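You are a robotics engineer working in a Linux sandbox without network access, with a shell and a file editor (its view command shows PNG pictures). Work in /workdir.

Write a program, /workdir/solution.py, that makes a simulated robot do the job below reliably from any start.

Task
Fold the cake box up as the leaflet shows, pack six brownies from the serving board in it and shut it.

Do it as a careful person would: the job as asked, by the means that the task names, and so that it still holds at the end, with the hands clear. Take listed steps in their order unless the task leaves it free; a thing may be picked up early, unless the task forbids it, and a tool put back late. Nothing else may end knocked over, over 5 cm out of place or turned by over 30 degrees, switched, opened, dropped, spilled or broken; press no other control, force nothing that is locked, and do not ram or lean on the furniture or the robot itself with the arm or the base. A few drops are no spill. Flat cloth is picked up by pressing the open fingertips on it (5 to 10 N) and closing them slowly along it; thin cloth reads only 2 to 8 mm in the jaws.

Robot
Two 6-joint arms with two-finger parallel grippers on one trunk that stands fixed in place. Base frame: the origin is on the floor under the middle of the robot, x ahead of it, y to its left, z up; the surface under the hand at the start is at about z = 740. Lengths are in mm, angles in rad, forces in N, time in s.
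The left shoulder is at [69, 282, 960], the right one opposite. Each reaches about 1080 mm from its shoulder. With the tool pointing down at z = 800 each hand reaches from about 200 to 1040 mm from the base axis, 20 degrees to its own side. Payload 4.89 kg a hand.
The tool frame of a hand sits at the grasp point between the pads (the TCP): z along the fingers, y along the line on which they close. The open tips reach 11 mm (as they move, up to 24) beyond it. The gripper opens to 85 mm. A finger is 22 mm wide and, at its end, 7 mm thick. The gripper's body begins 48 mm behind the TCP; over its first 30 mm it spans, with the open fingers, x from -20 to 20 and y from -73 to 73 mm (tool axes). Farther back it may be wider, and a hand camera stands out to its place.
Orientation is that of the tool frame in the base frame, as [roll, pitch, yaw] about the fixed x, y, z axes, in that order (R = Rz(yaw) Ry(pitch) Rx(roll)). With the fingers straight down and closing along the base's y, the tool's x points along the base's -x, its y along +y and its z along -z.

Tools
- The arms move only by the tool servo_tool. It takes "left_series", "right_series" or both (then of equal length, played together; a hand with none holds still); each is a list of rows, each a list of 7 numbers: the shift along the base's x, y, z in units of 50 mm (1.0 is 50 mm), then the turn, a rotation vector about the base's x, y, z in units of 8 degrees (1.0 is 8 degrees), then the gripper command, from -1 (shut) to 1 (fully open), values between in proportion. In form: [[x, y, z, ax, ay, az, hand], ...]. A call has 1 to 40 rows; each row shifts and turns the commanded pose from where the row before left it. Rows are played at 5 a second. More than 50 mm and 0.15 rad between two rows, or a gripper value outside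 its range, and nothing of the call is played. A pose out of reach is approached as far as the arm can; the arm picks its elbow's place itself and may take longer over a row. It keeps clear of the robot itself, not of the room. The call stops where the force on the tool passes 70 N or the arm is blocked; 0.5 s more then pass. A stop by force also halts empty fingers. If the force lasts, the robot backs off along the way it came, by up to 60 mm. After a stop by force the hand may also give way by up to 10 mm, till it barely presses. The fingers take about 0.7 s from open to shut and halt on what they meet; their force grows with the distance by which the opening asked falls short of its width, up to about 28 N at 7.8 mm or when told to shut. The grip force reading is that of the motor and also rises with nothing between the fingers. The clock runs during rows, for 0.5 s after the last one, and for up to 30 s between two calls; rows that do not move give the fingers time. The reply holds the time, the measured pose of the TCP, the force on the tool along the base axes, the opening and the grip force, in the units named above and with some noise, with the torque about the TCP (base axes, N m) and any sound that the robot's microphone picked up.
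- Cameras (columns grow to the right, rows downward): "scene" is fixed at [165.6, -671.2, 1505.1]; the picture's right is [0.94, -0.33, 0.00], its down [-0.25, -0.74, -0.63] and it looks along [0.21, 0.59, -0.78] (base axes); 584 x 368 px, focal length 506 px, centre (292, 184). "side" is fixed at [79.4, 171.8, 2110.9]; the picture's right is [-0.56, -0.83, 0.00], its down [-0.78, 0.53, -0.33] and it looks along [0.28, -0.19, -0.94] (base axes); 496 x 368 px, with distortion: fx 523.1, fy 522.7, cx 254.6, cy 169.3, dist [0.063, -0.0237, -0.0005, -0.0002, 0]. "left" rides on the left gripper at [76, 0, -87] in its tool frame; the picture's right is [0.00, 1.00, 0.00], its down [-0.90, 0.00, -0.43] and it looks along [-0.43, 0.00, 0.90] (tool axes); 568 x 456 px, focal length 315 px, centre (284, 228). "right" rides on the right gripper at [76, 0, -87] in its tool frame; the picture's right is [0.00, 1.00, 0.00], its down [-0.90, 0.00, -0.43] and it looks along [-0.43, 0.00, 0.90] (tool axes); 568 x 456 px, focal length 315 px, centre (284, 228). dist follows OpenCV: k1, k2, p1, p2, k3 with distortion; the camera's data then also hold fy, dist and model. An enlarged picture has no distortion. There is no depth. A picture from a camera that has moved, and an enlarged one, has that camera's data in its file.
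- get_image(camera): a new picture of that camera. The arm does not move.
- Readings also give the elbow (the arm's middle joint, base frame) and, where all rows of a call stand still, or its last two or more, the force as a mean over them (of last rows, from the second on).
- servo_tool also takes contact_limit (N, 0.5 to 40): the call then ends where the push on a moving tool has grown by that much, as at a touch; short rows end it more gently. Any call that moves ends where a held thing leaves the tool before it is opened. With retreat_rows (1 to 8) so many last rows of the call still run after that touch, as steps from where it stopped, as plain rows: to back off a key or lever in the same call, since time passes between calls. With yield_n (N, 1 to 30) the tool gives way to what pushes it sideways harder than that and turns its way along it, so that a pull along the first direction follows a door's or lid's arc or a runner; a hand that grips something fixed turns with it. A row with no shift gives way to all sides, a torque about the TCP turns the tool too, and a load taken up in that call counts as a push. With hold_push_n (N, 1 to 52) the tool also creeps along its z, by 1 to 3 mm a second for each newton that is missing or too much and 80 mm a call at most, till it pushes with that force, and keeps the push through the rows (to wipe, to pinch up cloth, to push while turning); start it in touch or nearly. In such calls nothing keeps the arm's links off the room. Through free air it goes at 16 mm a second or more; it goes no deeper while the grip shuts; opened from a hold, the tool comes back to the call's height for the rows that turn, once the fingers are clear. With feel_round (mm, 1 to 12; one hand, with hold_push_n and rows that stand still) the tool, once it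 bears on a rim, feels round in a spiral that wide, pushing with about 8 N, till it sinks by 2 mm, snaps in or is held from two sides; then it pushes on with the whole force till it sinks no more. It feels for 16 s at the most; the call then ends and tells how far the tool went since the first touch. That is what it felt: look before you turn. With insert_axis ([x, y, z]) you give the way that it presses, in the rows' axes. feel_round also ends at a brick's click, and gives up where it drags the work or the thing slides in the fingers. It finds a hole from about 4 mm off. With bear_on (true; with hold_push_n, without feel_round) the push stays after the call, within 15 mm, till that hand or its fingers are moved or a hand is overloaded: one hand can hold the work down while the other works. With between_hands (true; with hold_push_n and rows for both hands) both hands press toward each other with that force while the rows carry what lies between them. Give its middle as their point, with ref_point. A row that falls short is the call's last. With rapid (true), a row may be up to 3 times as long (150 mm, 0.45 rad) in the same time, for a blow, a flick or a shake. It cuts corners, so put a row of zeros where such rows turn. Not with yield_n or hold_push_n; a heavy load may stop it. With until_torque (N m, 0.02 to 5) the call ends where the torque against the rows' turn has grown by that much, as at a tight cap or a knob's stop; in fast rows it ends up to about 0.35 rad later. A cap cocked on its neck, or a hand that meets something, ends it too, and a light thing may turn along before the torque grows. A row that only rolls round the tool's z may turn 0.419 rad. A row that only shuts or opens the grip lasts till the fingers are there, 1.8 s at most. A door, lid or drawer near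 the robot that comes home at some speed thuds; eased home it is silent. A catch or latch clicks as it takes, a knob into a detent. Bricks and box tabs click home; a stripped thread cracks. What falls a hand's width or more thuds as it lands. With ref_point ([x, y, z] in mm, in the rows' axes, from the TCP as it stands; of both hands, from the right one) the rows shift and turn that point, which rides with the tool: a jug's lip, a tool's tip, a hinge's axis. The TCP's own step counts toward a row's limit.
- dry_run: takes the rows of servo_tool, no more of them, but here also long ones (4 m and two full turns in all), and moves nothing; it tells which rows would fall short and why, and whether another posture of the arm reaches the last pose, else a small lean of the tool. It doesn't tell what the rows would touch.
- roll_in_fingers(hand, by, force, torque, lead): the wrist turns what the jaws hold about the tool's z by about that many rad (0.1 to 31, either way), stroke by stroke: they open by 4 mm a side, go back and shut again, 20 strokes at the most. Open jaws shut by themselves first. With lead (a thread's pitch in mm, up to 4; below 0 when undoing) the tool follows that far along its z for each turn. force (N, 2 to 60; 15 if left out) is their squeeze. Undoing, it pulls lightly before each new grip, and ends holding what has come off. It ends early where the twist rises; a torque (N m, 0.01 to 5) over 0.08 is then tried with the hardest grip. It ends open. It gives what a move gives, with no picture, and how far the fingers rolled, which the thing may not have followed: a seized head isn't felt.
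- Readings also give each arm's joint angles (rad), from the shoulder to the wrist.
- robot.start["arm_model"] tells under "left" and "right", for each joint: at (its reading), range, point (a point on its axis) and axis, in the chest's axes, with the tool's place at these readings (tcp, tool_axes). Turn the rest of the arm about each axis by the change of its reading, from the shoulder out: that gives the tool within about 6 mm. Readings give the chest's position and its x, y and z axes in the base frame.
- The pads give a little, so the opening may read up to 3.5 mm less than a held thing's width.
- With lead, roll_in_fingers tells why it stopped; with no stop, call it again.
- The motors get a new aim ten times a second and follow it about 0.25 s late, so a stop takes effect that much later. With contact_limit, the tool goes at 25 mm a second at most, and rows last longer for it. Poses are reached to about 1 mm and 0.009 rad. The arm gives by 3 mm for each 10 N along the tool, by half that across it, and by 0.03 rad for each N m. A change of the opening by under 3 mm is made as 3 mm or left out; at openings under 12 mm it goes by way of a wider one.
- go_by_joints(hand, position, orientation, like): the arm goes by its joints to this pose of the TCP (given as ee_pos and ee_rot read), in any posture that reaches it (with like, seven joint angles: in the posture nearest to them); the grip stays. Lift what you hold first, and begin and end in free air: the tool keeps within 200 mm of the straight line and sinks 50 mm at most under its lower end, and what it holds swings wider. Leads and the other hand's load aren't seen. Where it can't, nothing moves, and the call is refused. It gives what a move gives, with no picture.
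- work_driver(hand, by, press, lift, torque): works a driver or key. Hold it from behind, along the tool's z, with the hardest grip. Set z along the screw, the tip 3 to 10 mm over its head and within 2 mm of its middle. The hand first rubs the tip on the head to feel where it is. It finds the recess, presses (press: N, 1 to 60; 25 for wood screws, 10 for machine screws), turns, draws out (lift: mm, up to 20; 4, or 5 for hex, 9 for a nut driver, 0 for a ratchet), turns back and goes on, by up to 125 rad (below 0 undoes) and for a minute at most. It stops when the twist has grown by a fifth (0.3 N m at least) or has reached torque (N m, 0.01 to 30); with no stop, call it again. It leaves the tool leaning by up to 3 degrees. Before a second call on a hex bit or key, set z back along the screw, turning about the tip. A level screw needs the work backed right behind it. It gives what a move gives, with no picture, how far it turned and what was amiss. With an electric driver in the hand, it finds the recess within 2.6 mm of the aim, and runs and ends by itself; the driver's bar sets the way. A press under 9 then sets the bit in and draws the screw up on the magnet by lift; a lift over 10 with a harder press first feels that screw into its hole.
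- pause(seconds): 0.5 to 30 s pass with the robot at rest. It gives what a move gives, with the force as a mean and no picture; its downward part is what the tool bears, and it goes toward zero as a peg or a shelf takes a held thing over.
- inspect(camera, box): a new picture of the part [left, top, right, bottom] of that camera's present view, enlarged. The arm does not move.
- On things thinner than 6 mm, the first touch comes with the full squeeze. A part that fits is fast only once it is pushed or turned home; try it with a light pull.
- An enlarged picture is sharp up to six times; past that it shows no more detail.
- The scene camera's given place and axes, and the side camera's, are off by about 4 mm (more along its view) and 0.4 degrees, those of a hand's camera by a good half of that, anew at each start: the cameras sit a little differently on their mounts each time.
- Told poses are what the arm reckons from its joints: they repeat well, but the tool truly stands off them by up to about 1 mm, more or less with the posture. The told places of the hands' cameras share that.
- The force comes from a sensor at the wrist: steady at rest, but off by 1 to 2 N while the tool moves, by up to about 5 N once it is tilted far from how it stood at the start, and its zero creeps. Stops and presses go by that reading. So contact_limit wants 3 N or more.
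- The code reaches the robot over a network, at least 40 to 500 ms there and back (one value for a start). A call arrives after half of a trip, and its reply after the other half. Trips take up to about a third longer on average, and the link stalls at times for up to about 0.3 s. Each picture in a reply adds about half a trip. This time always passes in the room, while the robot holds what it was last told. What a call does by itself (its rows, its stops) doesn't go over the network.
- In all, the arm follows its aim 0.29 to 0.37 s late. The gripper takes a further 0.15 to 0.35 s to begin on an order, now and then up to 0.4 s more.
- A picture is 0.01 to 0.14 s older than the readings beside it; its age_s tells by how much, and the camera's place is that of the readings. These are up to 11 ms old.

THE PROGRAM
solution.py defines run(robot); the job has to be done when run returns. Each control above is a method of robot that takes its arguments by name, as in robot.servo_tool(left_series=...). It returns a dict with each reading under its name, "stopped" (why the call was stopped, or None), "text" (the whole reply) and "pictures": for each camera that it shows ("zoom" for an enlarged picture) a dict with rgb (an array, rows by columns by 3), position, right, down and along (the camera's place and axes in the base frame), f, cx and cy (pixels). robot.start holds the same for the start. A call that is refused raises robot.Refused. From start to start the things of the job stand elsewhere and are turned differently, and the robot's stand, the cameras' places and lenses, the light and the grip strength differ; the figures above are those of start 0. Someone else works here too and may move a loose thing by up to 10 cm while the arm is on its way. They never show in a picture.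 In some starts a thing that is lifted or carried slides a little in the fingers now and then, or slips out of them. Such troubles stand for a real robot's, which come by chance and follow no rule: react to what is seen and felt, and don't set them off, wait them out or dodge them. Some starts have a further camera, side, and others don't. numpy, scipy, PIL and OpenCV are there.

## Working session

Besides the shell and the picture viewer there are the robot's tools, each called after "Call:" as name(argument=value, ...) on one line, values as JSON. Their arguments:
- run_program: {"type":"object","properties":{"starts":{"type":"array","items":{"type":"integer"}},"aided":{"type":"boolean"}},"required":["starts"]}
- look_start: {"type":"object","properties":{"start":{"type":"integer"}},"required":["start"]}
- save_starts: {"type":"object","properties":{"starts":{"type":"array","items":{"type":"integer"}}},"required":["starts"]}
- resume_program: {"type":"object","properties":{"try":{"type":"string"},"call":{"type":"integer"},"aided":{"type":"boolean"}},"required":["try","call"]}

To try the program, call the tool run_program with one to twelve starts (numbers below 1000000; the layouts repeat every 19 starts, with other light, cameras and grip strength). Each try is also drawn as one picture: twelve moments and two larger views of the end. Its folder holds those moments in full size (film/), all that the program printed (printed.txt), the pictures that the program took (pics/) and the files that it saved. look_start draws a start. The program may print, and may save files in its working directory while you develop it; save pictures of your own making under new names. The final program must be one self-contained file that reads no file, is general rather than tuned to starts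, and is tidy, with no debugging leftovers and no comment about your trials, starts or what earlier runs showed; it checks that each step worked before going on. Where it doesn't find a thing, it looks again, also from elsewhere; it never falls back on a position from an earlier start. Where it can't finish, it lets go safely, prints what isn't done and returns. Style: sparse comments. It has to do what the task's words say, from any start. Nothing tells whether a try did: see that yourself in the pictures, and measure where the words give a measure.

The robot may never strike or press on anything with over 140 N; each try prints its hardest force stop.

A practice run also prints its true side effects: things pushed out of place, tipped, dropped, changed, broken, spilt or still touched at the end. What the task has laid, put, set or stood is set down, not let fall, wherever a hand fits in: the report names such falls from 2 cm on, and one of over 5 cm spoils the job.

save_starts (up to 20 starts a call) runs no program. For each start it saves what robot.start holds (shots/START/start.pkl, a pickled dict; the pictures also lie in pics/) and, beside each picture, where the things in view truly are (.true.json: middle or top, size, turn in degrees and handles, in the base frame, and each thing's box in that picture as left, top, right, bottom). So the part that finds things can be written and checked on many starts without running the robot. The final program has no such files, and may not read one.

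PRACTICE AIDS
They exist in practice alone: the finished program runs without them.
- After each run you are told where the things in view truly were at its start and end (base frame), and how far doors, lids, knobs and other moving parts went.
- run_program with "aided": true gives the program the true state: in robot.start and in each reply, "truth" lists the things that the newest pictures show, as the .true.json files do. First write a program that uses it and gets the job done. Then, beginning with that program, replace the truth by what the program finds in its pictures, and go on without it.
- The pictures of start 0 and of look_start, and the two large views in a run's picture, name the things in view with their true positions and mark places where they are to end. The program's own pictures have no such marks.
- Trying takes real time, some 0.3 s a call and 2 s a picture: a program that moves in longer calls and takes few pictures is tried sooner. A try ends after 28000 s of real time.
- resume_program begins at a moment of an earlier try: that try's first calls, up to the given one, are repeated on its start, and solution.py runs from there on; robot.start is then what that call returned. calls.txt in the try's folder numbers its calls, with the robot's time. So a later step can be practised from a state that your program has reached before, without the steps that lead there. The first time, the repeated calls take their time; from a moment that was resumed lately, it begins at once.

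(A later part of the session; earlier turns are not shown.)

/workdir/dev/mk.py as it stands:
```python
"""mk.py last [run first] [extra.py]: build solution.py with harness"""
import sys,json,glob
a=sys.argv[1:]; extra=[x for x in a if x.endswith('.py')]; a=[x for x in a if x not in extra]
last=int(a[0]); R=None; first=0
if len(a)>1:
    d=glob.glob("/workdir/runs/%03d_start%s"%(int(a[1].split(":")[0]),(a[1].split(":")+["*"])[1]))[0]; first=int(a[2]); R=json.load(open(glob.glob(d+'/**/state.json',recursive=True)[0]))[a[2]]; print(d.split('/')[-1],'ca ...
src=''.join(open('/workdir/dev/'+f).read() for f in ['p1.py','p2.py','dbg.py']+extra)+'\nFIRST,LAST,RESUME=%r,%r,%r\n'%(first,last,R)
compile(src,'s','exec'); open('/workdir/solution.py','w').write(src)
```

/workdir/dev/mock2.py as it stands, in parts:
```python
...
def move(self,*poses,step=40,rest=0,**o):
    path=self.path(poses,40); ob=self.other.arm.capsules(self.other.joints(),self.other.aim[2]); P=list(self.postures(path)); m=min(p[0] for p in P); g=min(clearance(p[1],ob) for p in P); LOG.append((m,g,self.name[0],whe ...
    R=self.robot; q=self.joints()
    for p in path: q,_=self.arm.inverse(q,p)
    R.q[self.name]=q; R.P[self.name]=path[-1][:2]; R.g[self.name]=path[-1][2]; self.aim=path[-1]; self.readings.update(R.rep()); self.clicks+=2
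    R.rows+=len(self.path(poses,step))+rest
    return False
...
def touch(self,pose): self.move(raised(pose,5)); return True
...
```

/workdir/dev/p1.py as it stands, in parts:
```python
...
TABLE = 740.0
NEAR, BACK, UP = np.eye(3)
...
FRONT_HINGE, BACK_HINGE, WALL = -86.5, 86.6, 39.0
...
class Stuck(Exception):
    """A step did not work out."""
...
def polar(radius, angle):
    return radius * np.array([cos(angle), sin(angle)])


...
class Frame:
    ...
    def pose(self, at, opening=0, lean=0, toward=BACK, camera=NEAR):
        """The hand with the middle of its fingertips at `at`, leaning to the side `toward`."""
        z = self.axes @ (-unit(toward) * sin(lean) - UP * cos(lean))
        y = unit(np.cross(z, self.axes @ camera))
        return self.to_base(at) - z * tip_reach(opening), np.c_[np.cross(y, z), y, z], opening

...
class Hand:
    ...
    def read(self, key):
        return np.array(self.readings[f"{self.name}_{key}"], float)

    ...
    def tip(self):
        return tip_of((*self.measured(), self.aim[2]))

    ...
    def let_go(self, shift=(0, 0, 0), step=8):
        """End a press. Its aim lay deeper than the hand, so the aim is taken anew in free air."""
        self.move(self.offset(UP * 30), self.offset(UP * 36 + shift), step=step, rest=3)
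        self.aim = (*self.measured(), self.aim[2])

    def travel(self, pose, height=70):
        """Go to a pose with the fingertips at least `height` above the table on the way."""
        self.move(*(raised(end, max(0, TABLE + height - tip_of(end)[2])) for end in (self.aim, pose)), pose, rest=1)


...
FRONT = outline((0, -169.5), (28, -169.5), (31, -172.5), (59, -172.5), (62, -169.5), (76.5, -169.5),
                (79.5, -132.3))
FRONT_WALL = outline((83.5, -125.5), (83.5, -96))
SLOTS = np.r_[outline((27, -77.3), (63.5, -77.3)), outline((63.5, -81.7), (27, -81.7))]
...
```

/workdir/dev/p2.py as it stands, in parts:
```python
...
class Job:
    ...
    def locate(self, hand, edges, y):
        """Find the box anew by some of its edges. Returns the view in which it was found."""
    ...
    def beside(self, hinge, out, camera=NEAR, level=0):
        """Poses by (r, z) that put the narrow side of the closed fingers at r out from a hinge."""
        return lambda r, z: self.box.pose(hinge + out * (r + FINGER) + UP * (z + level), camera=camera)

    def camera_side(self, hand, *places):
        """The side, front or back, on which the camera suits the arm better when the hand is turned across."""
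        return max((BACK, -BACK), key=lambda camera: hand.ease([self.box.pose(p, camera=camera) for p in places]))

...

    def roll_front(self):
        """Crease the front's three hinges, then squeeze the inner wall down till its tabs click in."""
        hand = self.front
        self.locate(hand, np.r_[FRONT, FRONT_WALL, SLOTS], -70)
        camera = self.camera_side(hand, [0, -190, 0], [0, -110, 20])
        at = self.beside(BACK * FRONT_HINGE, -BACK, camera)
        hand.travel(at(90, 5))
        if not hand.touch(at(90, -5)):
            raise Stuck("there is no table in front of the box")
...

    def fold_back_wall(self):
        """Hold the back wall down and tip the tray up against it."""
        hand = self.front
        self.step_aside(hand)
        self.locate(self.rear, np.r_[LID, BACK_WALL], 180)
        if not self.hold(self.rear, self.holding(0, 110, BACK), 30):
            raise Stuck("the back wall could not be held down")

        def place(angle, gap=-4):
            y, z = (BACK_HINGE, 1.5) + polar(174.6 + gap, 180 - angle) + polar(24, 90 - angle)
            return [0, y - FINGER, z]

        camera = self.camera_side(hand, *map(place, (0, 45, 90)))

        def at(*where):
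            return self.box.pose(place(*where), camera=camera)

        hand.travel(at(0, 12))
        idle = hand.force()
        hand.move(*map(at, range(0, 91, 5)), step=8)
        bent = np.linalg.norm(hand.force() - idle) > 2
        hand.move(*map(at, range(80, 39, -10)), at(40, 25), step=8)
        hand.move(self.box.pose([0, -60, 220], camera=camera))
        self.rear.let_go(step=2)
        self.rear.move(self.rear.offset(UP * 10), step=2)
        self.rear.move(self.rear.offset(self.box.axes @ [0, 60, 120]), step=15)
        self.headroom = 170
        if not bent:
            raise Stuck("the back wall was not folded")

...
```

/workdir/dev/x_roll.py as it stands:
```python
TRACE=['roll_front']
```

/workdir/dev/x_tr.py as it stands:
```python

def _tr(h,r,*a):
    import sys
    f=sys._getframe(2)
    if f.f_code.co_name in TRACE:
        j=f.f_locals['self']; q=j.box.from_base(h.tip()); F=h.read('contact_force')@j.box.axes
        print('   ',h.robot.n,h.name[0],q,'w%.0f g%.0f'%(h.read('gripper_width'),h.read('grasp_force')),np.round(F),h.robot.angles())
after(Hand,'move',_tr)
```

Call:
resume_program(try="052_start8", call=108, aided=true)

```text
start 8: the program ran to its end; ended at 399 s after 30 calls; force stops 0; side effects: brownie box is still touched; picture: runs/058_start8/film.png
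truly, at the start (base frame, mm): cake box middle [618.0, 30.0, 741.0], turned 125.0 degrees; brownie middle [895.0, 16.0, 759.0], turned -133.0 degrees; cake box inside top [616.0, 29.0, 743.0], turned 125.0 degrees; brownie middle [845.0, -36.0, 759.0], turned -140.0 degrees; brownie middle [739.0, -134.0, 759.0], turned -131.0 degrees; brownie middle [639.0, -238.0, 759.0], turned -134.0 degrees; brownie middle [795.0, -88.0, 759.0], turned -135.0 degrees; brownie middle [689.0, -186.0, 759.0], turned -138.0 degrees; cake box right front ear middle [649.0, 174.0, 741.0], turned to 0.0 degrees (shut 90.0, open 0.0); cake box right side middle [560.0, 113.0, 741.0], turned to 0.0 degrees (shut 90.0, open 0.0); cake box front wall middle [705.0, 90.0, 741.0], turned to -0.0 degrees (shut 90.0, open 0.0); cake box wall top middle [724.0, 103.0, 741.0], turned to 0.0 degrees (shut 90.0, open 0.0); cake box inner wall middle [742.0, 116.0, 741.0], turned to 0.0 degrees (shut 90.0, open 0.0); cake box left lid wing middle [497.0, -165.0, 741.0], turned to 0.0 degrees (shut 90.0, open 0.0); cake box right back ear middle [473.0, 53.0, 741.0], turned to 0.0 degrees (shut 90.0, open 0.0); cake box left front ear middle [763.0, 8.0, 741.0], turned to 0.0 degrees (shut 90.0, open 0.0)
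truly, at the end (base frame, mm): cake box middle [682.0, 78.0, 741.0], turned 135.0 degrees; brownie middle [895.0, 16.0, 759.0], turned -133.0 degrees; cake box inside top [681.0, 77.0, 743.0], turned 135.0 degrees; brownie middle [845.0, -36.0, 759.0], turned -140.0 degrees; brownie middle [739.0, -134.0, 759.0], turned -131.0 degrees; brownie middle [639.0, -238.0, 759.0], turned -134.0 degrees; brownie middle [795.0, -88.0, 759.0], turned -135.0 degrees; brownie middle [689.0, -186.0, 759.0], turned -138.0 degrees; cake box back wall middle [607.0, 3.0, 741.0], turned to 0.5 degrees (shut 90.0, open 0.0); cake box right back ear middle [578.0, 59.0, 761.0], turned to 81.7 degrees (shut 90.0, open 0.0); cake box left back ear middle [664.0, -26.0, 761.0], turned to 81.2 degrees (shut 90.0, open 0.0); cake box wall top middle [741.0, 137.0, 781.0], turned to 79.4 degrees (shut 90.0, open 0.0); cake box inner wall middle [738.0, 135.0, 763.0], turned to 99.4 degrees (shut 90.0, open 0.0); cake box front wall middle [743.0, 140.0, 761.0], turned to 89.3 degrees (shut 90.0, open 0.0); cake box right side middle [624.0, 136.0, 761.0], turned to 88.4 degrees (shut 90.0, open 0.0); cake box left side middle [740.0, 20.0, 761.0], turned to 88.3 degrees (shut 90.0, open 0.0)
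truly, parts that move: cake box right front ear turns from 90 (shut) to 0 (open) degrees: 0 at the start, 0 to 98.3 on the way, 90.9 at the end; cake box right side turns from 90 (shut) to 0 (open) degrees: 0 at the start, 0 to 88.4 on the way, 88.4 at the end; cake box front wall turns from 90 (shut) to 0 (open) degrees: -0 at the start, -0.4 to 91.3 on the way, 89.3 at the end; cake box wall top turns from 90 (shut) to 0 (open) degrees: 0 at the start, 0 to 98.4 on the way, 79.4 at the end; cake box inner wall turns from 90 (shut) to 0 (open) degrees: 0 at the start, -1.4 to 108.8 on the way, 99.4 at the end; cake box left lid wing turns from 90 (shut) to 0 (open) degrees: 0 at the start, 0 to 0 on the way, 0 at the end; cake box right back ear turns from 90 (shut) to 0 (open) degrees: 0 at the start, 0 to 81.8 on the way, 81.7 at the end; cake box left front ear turns from 90 (shut) to 0 (open) degrees: 0 at the start, 0 to 97.9 on the way, 91 at the end
FAIL Stuck('the tabs did not click into their slots') call 138 fw=89 inw=99 Lbe=81 Ls=88 Rbe=82 Rs=88 wtop=79 [('roll_front', 785)]
```

```bash
cd /workdir/runs; tail -n +3 058*/log.txt | sed 's/[LR]be=[0-9]* //g' | cut -c1-110
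```

```text
    116 l [   0.3 -127.1   28.2] w0 g16 [ 1. -5.  0.] fw=10 inw=9 Lfe=80 Rfe=82 wtop=98
    117 l [  -0.1 -187.6   70.4] w0 g21 [ 0. -0. -0.] fw=1 inw=1 Ls=85 Rs=88 wtop=48
    118 l [   1.  -135.9   10.4] w64 g0 [ 0. -0.  0.] fw=1 inw=1 Lfe=80 Rfe=82 wtop=48
    119 l [   0.3 -125.7   11. ] w3 g21 [-1.  3.  1.] fw=4 inw=9 Lfe=80 Rfe=82 wtop=77
    120 l [  -0.4 -130.1    6.5] w3 g21 [ 8. 17. 18.] inw=73 Lfe=80 Rfe=82 wtop=44
    121 l [   0.2 -100.9   48.2] w3 g21 [ 2. -2. -7.] bw=2 fw=65 inw=21 Lfe=84 Rfe=86 wtop=30
    122 l [   0.1 -114.2   38.1] w3 g21 [ 0.  4. -6.] bw=1 fw=47 inw=28 Lfe=80 Rfe=82 wtop=29
    123 l [   0.2 -115.7   39. ] w50 g0 [ 1. -0. -0.] bw=1 fw=32 inw=29 Lfe=80 Rfe=82 wtop=37
    124 l [   0.5 -110.4  100.2] w65 g0 [-0. -0. -0.] bw=1 fw=32 inw=29 Ls=83 Rs=85 wtop=37
    125 l [   0.4 -135.7   85.1] w85 g0 [-1. -0.  1.] bw=1 fw=32 inw=29 Ls=83 Rs=85 wtop=37
    126 l [ -0.2 -58.3  58.8] w85 g2 [-1. -7. -1.] bw=1 fw=91 inw=29 Lfe=94 Rfe=93 wtop=37
    127 l [ -0.4 -71.5  45.8] w48 g2 [-1. -5.  1.] fw=91 inw=29 Lfe=94 Rfe=93 wtop=37
    128 l [ -0.7 -70.8  37.8] w39 g1 [-3. -5.  3.] fw=91 inw=35 Lfe=97 Rfe=98 wtop=46
    129 l [ -0.8 -71.   31.4] w36 g1 [-1. -4.  5.] fw=91 inw=48 Lfe=98 Rfe=97 wtop=54
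    130 l [ -0.7 -73.   24. ] w31 g2 [-0. -4.  5.] fw=89 inw=60 Lfe=93 Rfe=93 wtop=65
    131 l [ -0.9 -76.7  20.3] w23 g4 [-2. -3.  1.] fw=88 inw=68 Lfe=90 Rfe=90 wtop=78
    132 l [ -0.7 -79.6  19.9] w16 g5 [-2. -2.  0.] fw=88 inw=78 Lfe=89 Rfe=89 wtop=83
    133 l [ -0.3 -81.2  20.7] w19 g10 [1. 1. 5.] fw=89 inw=79 Lfe=90 Rfe=90 wtop=84
    134 l [ -0.5 -81.6  22.4] w20 g16 [2. 5. 8.] fw=90 inw=83 Lfe=90 Rfe=90 wtop=80
    135 l [ -0.7 -84.3  24.4] w20 g14 [ 5.  8. 11.] fw=88 inw=93 Lfe=89 Rfe=89 wtop=76
    136 l [ -0.6 -85.9  24.4] w16 g13 [ 5.  9. 11.] fw=90 inw=109 Lfe=90 Rfe=90 wtop=71
    137 l [ -0.4 -79.5  15.5] w33 g2 [ 1. -4.  2.] fw=91 inw=100 Lfe=91 Rfe=91 wtop=79
    138 l [ -0.3 -78.9  98.4] w32 g0 [ 1. -0. -1.] fw=89 inw=99 Ls=88 Rs=88 wtop=79
FAIL Stuck('the tabs did not click into their slots') call 138 fw=89 inw=99 Ls=88 Rs=88 wtop=79 [('roll_front'
```

```bash
cd /workdir/dev; python - <<'E'
s=open('p2.py').read()
a=s.index("    def roll_front(self):")
b=s.index("    def fold_back_wall(self):")
s=s[:a]+'''    def at_front(self, u, z, lean=0, opening=0):
        """The fingertips at u out from the front wall's hinge."""
        return self.box.pose([0, FRONT_HINGE - u, z], opening, lean)

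    def crease_front(self):
        """Lift the inner wall by its edge, take hold of it, and work the front's three creases with it."""
        hand, pinch = self.front, self.at_front
        self.locate(hand, np.r_[FRONT, FRONT_WALL, SLOTS], -70)
        camera = self.camera_side(hand, [0, -190, 0], [0, -110, 20])
        for _ in range(3):
            at = self.beside(BACK * FRONT_HINGE, -BACK, camera)
            hand.travel(at(90, 5))
            if hand.touch(at(90, -5)):
                at = self.beside(BACK * FRONT_HINGE, -BACK, camera, hand.tip()[2] - TABLE)
            hand.move(at(90, 0.3), at(76, 0), *(at(*polar(76 - 0.15 * a, a)) for a in range(5, 41, 5)),
                      at(92, 48), at(90, 1), step=4)
            hand.move(at(78, 3), at(70, 13), at(58, 22), at(40, 28), at(26, 27), step=4, rest=1)
            hand.move(at(40, 28), at(80, 22), at(90, 70), step=8)
            hand.move(pinch(50, 70, 0, 64), pinch(50, 11, 0, 64), rest=2)
            hand.move(pinch(41, 11), step=1.5, rest=4)
            if hand.read("gripper_width") > 1.5:
                break
            hand.move(pinch(41, 70))
        else:
            raise Stuck("the front wall did not come up")
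        hand.move(pinch(50, 0, 15), pinch(50, -3, 28), step=2, rest=2)
        hand.move(*(pinch(*polar(WALL, a) + (1, 11), 28) for a in range(10, 71, 15)), step=4, rest=3)
        hand.move(pinch(30, 38, 15), step=4)
        hand.move(pinch(30, 38, 15, 50), rest=3)
        hand.move(pinch(25, 100, 0, 64), step=15)

    def roll_front(self):
        """One finger raises the front wall, the other rolls the inner wall over the ears till its tabs click in."""
        hand = self.front

        def jaws(inner, outer):
            return self.box.jaws(*((FRONT_HINGE - u, z) for u, z in (inner, outer)))

        def wide(outer, slant=130):
            return jaws(outer + polar(84, slant), outer)

        def rocked(lean, opening):
            outer = (0, 41) + polar(22, lean - 90)
            return jaws(outer - polar(opening, lean), outer)

        self.crease_front()
        hand.clicks, leans = 0, (4, -2)
        for _ in range(4):
            hand.move(wide((85, 60), 145), rest=3)
            hand.move(wide((45, 12)), wide((22, 18)), wide((-2, 27)), step=5)
            for inner, outer in (((-30, 64), 27), ((-32, 47), 24), ((-31, 37), 21), ((-28, 27), 19)):
                hand.move(jaws(inner, (-1.5, outer)), step=3, rest=3)
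            for lean, opening in zip(np.linspace(*leans, 4), (23, 17, 11, 0)):
                hand.move(rocked(lean, opening), step=1, rest=3)
            jammed = hand.read("gripper_width") > 15
            hand.move(rocked(leans[1], 20), self.at_front(-3.5, 19, 0, 30), step=1, rest=3)
            hand.move(self.at_front(-3.5, 70, 0, 30), step=15)
            hand.move(self.at_front(-5, 70), rest=4)
            hand.move(self.at_front(-5, 30), step=3, contact_limit=15)
            hand.move(self.at_front(-5, 90), step=15)
            if hand.clicks >= 2:
                self.rear.let_go()
                return
            # Rocking forward lifts the tabs over the floor, rocking back drags them down to their slots.
            leans = (16, -8) if jammed else (0, 24)
        raise Stuck("the tabs did not click into their slots")

'''+s[b:]
open('p2.py','w').write(s)
E
echo "TRACE=['roll_front','crease_front']" > x_roll.py; python mk.py 7 x_tr.py x_roll.py
```

```text
(no output)
```

Call:
run_program(starts=[0,8,9], aided=true)

```text
start 0: the program ran to its end; ended at 517 s after 187 calls; force stops 0; side effects: brownie box is still touched; picture: runs/059_start0/film.png
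truly, at the start (base frame, mm): cake box middle [374.0, -56.0, 742.0], turned 175.0 degrees; brownie middle [551.0, 113.0, 759.0], turned -96.0 degrees; cake box inside top [373.0, -57.0, 743.0], turned 175.0 degrees; brownie middle [552.0, 40.0, 759.0], turned -91.0 degrees; brownie middle [551.0, 185.0, 759.0], turned -89.0 degrees; brownie middle [545.0, -175.0, 759.0], turned -90.0 degrees; brownie middle [544.0, -31.0, 759.0], turned -87.0 degrees; brownie middle [544.0, -103.0, 759.0], turned -94.0 degrees; fir tree middle [649.0, 438.0, 790.0], turned -90.0 degrees; fence panel middle [605.0, 438.0, 766.0], turned -90.0 degrees; snowman head middle [553.0, 413.0, 767.0], turned -90.0 degrees; snowman body middle [553.0, 463.0, 766.0], turned -90.0 degrees; fir tree middle [649.0, 532.0, 790.0], turned -90.0 degrees; candy stick middle [553.0, 511.0, 776.0], turned -90.0 degrees; leaflet middle [737.0, -6.0, 873.0], turned -89.0 degrees; slotted rack middle [565.0, 485.0, 750.0], turned -90.0 degrees
truly, at the end (base frame, mm): cake box middle [354.0, 63.0, 741.0], turned 180.0 degrees; brownie middle [551.0, 113.0, 759.0], turned -96.0 degrees; cake box inside top [354.0, 61.0, 743.0], turned 180.0 degrees; brownie middle [552.0, 40.0, 759.0], turned -91.0 degrees; brownie middle [551.0, 185.0, 759.0], turned -89.0 degrees; brownie middle [545.0, -175.0, 759.0], turned -90.0 degrees; brownie middle [544.0, -31.0, 759.0], turned -87.0 degrees; brownie middle [544.0, -103.0, 759.0], turned -94.0 degrees; cake box back wall middle [354.0, -44.0, 741.0], turned to 0.5 degrees (shut 90.0, open 0.0); cake box right back ear middle [293.0, -24.0, 762.0], turned to 81.7 degrees (shut 90.0, open 0.0); cake box left back ear middle [414.0, -24.0, 761.0], turned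 to 81.7 degrees (shut 90.0, open 0.0); cake box inner wall middle [354.0, 156.0, 786.0], turned to 73.3 degrees (shut 90.0, open 0.0); cake box wall top middle [354.0, 173.0, 776.0], turned to 33.1 degrees (shut 90.0, open 0.0); cake box front wall middle [354.0, 161.0, 757.0], turned to 52.2 degrees (shut 90.0, open 0.0); cake box right side middle [271.0, 63.0, 761.0], turned to 86.0 degrees (shut 90.0, open 0.0); cake box left side middle [436.0, 62.0, 761.0], turned to 88.6 degrees (shut 90.0, open 0.0)
truly, parts that move: cake box left back ear turns from 90 (shut) to 0 (open) degrees: 0 at the start, -49.6 to 158 on the way, 81.7 at the end; cake box left lid wing turns from 90 (shut) to 0 (open) degrees: 0 at the start, 0 to 0 on the way, 0 at the end; cake box left side turns from 90 (shut) to 0 (open) degrees: -0 at the start, -0 to 152.2 on the way, 88.6 at the end; cake box inner wall turns from 90 (shut) to 0 (open) degrees: 0 at the start, 0 to 125.1 on the way, 73.3 at the end; cake box lid flap turns from 90 (shut) to 0 (open) degrees: -0 at the start, -0 to -0 on the way, -0 at the end; cake box lid turns from 90 (shut) to 0 (open) degrees: 0.1 at the start, -0.4 to 0.2 on the way, -0.4 at the end; cake box back wall turns from 90 (shut) to 0 (open) degrees: -0.1 at the start, -0.5 to 1 on the way, 0.5 at the end; cake box right back ear turns from 90 (shut) to 0 (open) degrees: 0 at the start, -30.9 to 158.3 on the way, 81.7 at the end
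FAIL Stuck('the tabs did not click into their slots') call 187 fw=52 inw=73 Lbe=82 Ls=89 Rbe=82 Rs=86 wtop=33 [('roll_front', 803)]

start 8: the program ran to its end; ended at 878 s after 333 calls; force stops 0; side effects: none; picture: runs/059_start8/film.png
truly, at the start (base frame, mm): cake box middle [618.0, 30.0, 741.0], turned 125.0 degrees; brownie middle [895.0, 16.0, 759.0], turned -133.0 degrees; cake box inside top [616.0, 29.0, 743.0], turned 125.0 degrees; brownie middle [845.0, -36.0, 759.0], turned -140.0 degrees; brownie middle [739.0, -134.0, 759.0], turned -131.0 degrees; brownie middle [639.0, -238.0, 759.0], turned -134.0 degrees; brownie middle [795.0, -88.0, 759.0], turned -135.0 degrees; brownie middle [689.0, -186.0, 759.0], turned -138.0 degrees; cake box right front ear middle [649.0, 174.0, 741.0], turned to 0.0 degrees (shut 90.0, open 0.0); cake box right side middle [560.0, 113.0, 741.0], turned to 0.0 degrees (shut 90.0, open 0.0); cake box front wall middle [705.0, 90.0, 741.0], turned to -0.0 degrees (shut 90.0, open 0.0); cake box wall top middle [724.0, 103.0, 741.0], turned to 0.0 degrees (shut 90.0, open 0.0); cake box inner wall middle [742.0, 116.0, 741.0], turned to 0.0 degrees (shut 90.0, open 0.0); cake box left lid wing middle [497.0, -165.0, 741.0], turned to 0.0 degrees (shut 90.0, open 0.0); cake box right back ear middle [473.0, 53.0, 741.0], turned to 0.0 degrees (shut 90.0, open 0.0); cake box left front ear middle [763.0, 8.0, 741.0], turned to 0.0 degrees (shut 90.0, open 0.0)
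truly, at the end (base frame, mm): cake box middle [684.0, 79.0, 741.0], turned 136.0 degrees; brownie middle [674.0, 131.0, 754.0], turned -134.0 degrees; cake box inside top [683.0, 77.0, 743.0], turned 136.0 degrees; brownie middle [705.0, 100.0, 754.0], turned -134.0 degrees; brownie middle [737.0, 69.0, 754.0], turned -134.0 degrees; brownie middle [630.0, 88.0, 754.0], turned -133.0 degrees; brownie middle [663.0, 55.0, 754.0], turned -133.0 degrees; brownie middle [696.0, 25.0, 754.0], turned -134.0 degrees
truly, parts that move: cake box right front ear turns from 90 (shut) to 0 (open) degrees: 0 at the start, -43.8 to 157.4 on the way, 89.5 at the end; cake box right side turns from 90 (shut) to 0 (open) degrees: 0 at the start, 0 to 150.6 on the way, 88.8 at the end; cake box front wall turns from 90 (shut) to 0 (open) degrees: -0 at the start, -0.4 to 91.1 on the way, 89.2 at the end; cake box wall top turns from 90 (shut) to 0 (open) degrees: 0 at the start, 0 to 102.1 on the way, 88.8 at the end; cake box inner wall turns from 90 (shut) to 0 (open) degrees: 0 at the start, -1.5 to 110.5 on the way, 90.1 at the end; cake box left lid wing turns from 90 (shut) to 0 (open) degrees: 0 at the start, 0 to 172 on the way, 93.4 at the end; cake box right back ear turns from 90 (shut) to 0 (open) degrees: 0 at the start, -43.8 to 156.1 on the way, 89.3 at the end; cake box left front ear turns from 90 (shut) to 0 (open) degrees: 0 at the start, -23.8 to 156 on the way, 89.5 at the end
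LAST 7 shutting call 333 t878

start 9: the program ran to its end; ended at 823 s after 317 calls; force stops 0; side effects: none; picture: runs/059_start9/film.png
truly, at the start (base frame, mm): cake box middle [500.0, 1.0, 741.0], turned 141.0 degrees; brownie middle [531.0, -291.0, 759.0], turned -136.0 degrees; cake box inside top [499.0, 0.0, 743.0], turned 141.0 degrees; brownie middle [692.0, -147.0, 759.0], turned -137.0 degrees; brownie middle [583.0, -240.0, 759.0], turned -140.0 degrees; brownie middle [796.0, -47.0, 759.0], turned -135.0 degrees; brownie middle [744.0, -97.0, 759.0], turned -142.0 degrees; brownie middle [634.0, -190.0, 759.0], turned -133.0 degrees; leaflet middle [807.0, -335.0, 873.0], turned -140.0 degrees; cake box wall top middle [582.0, 101.0, 741.0], turned to 0.0 degrees (shut 90.0, open 0.0); cake box front wall middle [568.0, 84.0, 741.0], turned to -0.0 degrees (shut 90.0, open 0.0); cake box inner wall middle [596.0, 119.0, 741.0], turned to 0.0 degrees (shut 90.0, open 0.0); cake box right front ear middle [490.0, 148.0, 741.0], turned to 0.0 degrees (shut 90.0, open 0.0); cake box right side middle [422.0, 65.0, 741.0], turned to 0.0 degrees (shut 90.0, open 0.0); cake box left front ear middle [646.0, 21.0, 741.0], turned to 0.0 degrees (shut 90.0, open 0.0); cake box left side middle [579.0, -63.0, 741.0], turned to 0.0 degrees (shut 90.0, open 0.0)
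truly, at the end (base frame, mm): cake box middle [663.0, 95.0, 741.0], turned 133.0 degrees; brownie middle [654.0, 147.0, 754.0], turned -136.0 degrees; cake box inside top [662.0, 93.0, 743.0], turned 133.0 degrees; brownie middle [685.0, 115.0, 754.0], turned -137.0 degrees; brownie middle [717.0, 82.0, 754.0], turned -137.0 degrees; brownie middle [610.0, 107.0, 754.0], turned -136.0 degrees; brownie middle [640.0, 74.0, 754.0], turned -137.0 degrees; brownie middle [671.0, 40.0, 754.0], turned -136.0 degrees; leaflet middle [807.0, -335.0, 873.0], turned -140.0 degrees; serving board middle [665.0, -170.0, 744.0], turned -138.0 degrees
truly, parts that move: cake box wall top turns from 90 (shut) to 0 (open) degrees: 0 at the start, 0 to 104.6 on the way, 83.1 at the end; cake box front wall turns from 90 (shut) to 0 (open) degrees: -0 at the start, -0.4 to 91.4 on the way, 89.3 at the end; cake box inner wall turns from 90 (shut) to 0 (open) degrees: 0 at the start, -1.4 to 107.3 on the way, 95.8 at the end; cake box right front ear turns from 90 (shut) to 0 (open) degrees: 0 at the start, -51.2 to 156.9 on the way, 89.5 at the end; cake box right side turns from 90 (shut) to 0 (open) degrees: 0 at the start, 0 to 152.6 on the way, 88.5 at the end; cake box left front ear turns from 90 (shut) to 0 (open) degrees: 0 at the start, -26.3 to 158.5 on the way, 89.5 at the end; cake box left side turns from 90 (shut) to 0 (open) degrees: 0 at the start, 0 to 145.7 on the way, 88.4 at the end; light switch rocker turns from -7 (shut) to 7 (open) degrees: 7 at the start, 7 to 7 on the way, 7 at the end
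LAST 7 shutting call 317 t823
```

```bash
cd /workdir; ls; ls dev; ls runs | tail -20; wc -l dev/p1.py dev/p2.py
```

```text
dev
pics
runs
shots
solution.py
start0
cols.py
dbg.py
e1.py
e10.py
e11.py
e12.py
e13.py
e14.py
e15.py
e16.py
e17.py
e18.py
e19.py
e2.py
e3.py
e4.py
e5.py
e6.py
e7.py
e8.py
e9.py
kin.py
km.py
km2.py
ld.py
lib0.py
lib1.py
lib2.py
m3.py
m4.py
mk.py
mk.sh
mock.py
mock2.py
mont.py
p1.py
p2.py
rect.py
t1.py
t2.py
t3.py
tb.py
tb2.py
top.py
tv.py
x_creep.py
x_roll.py
x_shut.py
x_tr.py
x_v.py
047_start9
048_start0
048_start1
048_start8
048_start9
049_start8
050_start8
051_start8
052_start0
052_start1
052_start8
053_start8
054_start8
055_start8
056_start8
057_start8
058_start8
059_start0
059_start8
059_start9
  469 dev/p1.py
  515 dev/p2.py
  984 total
```

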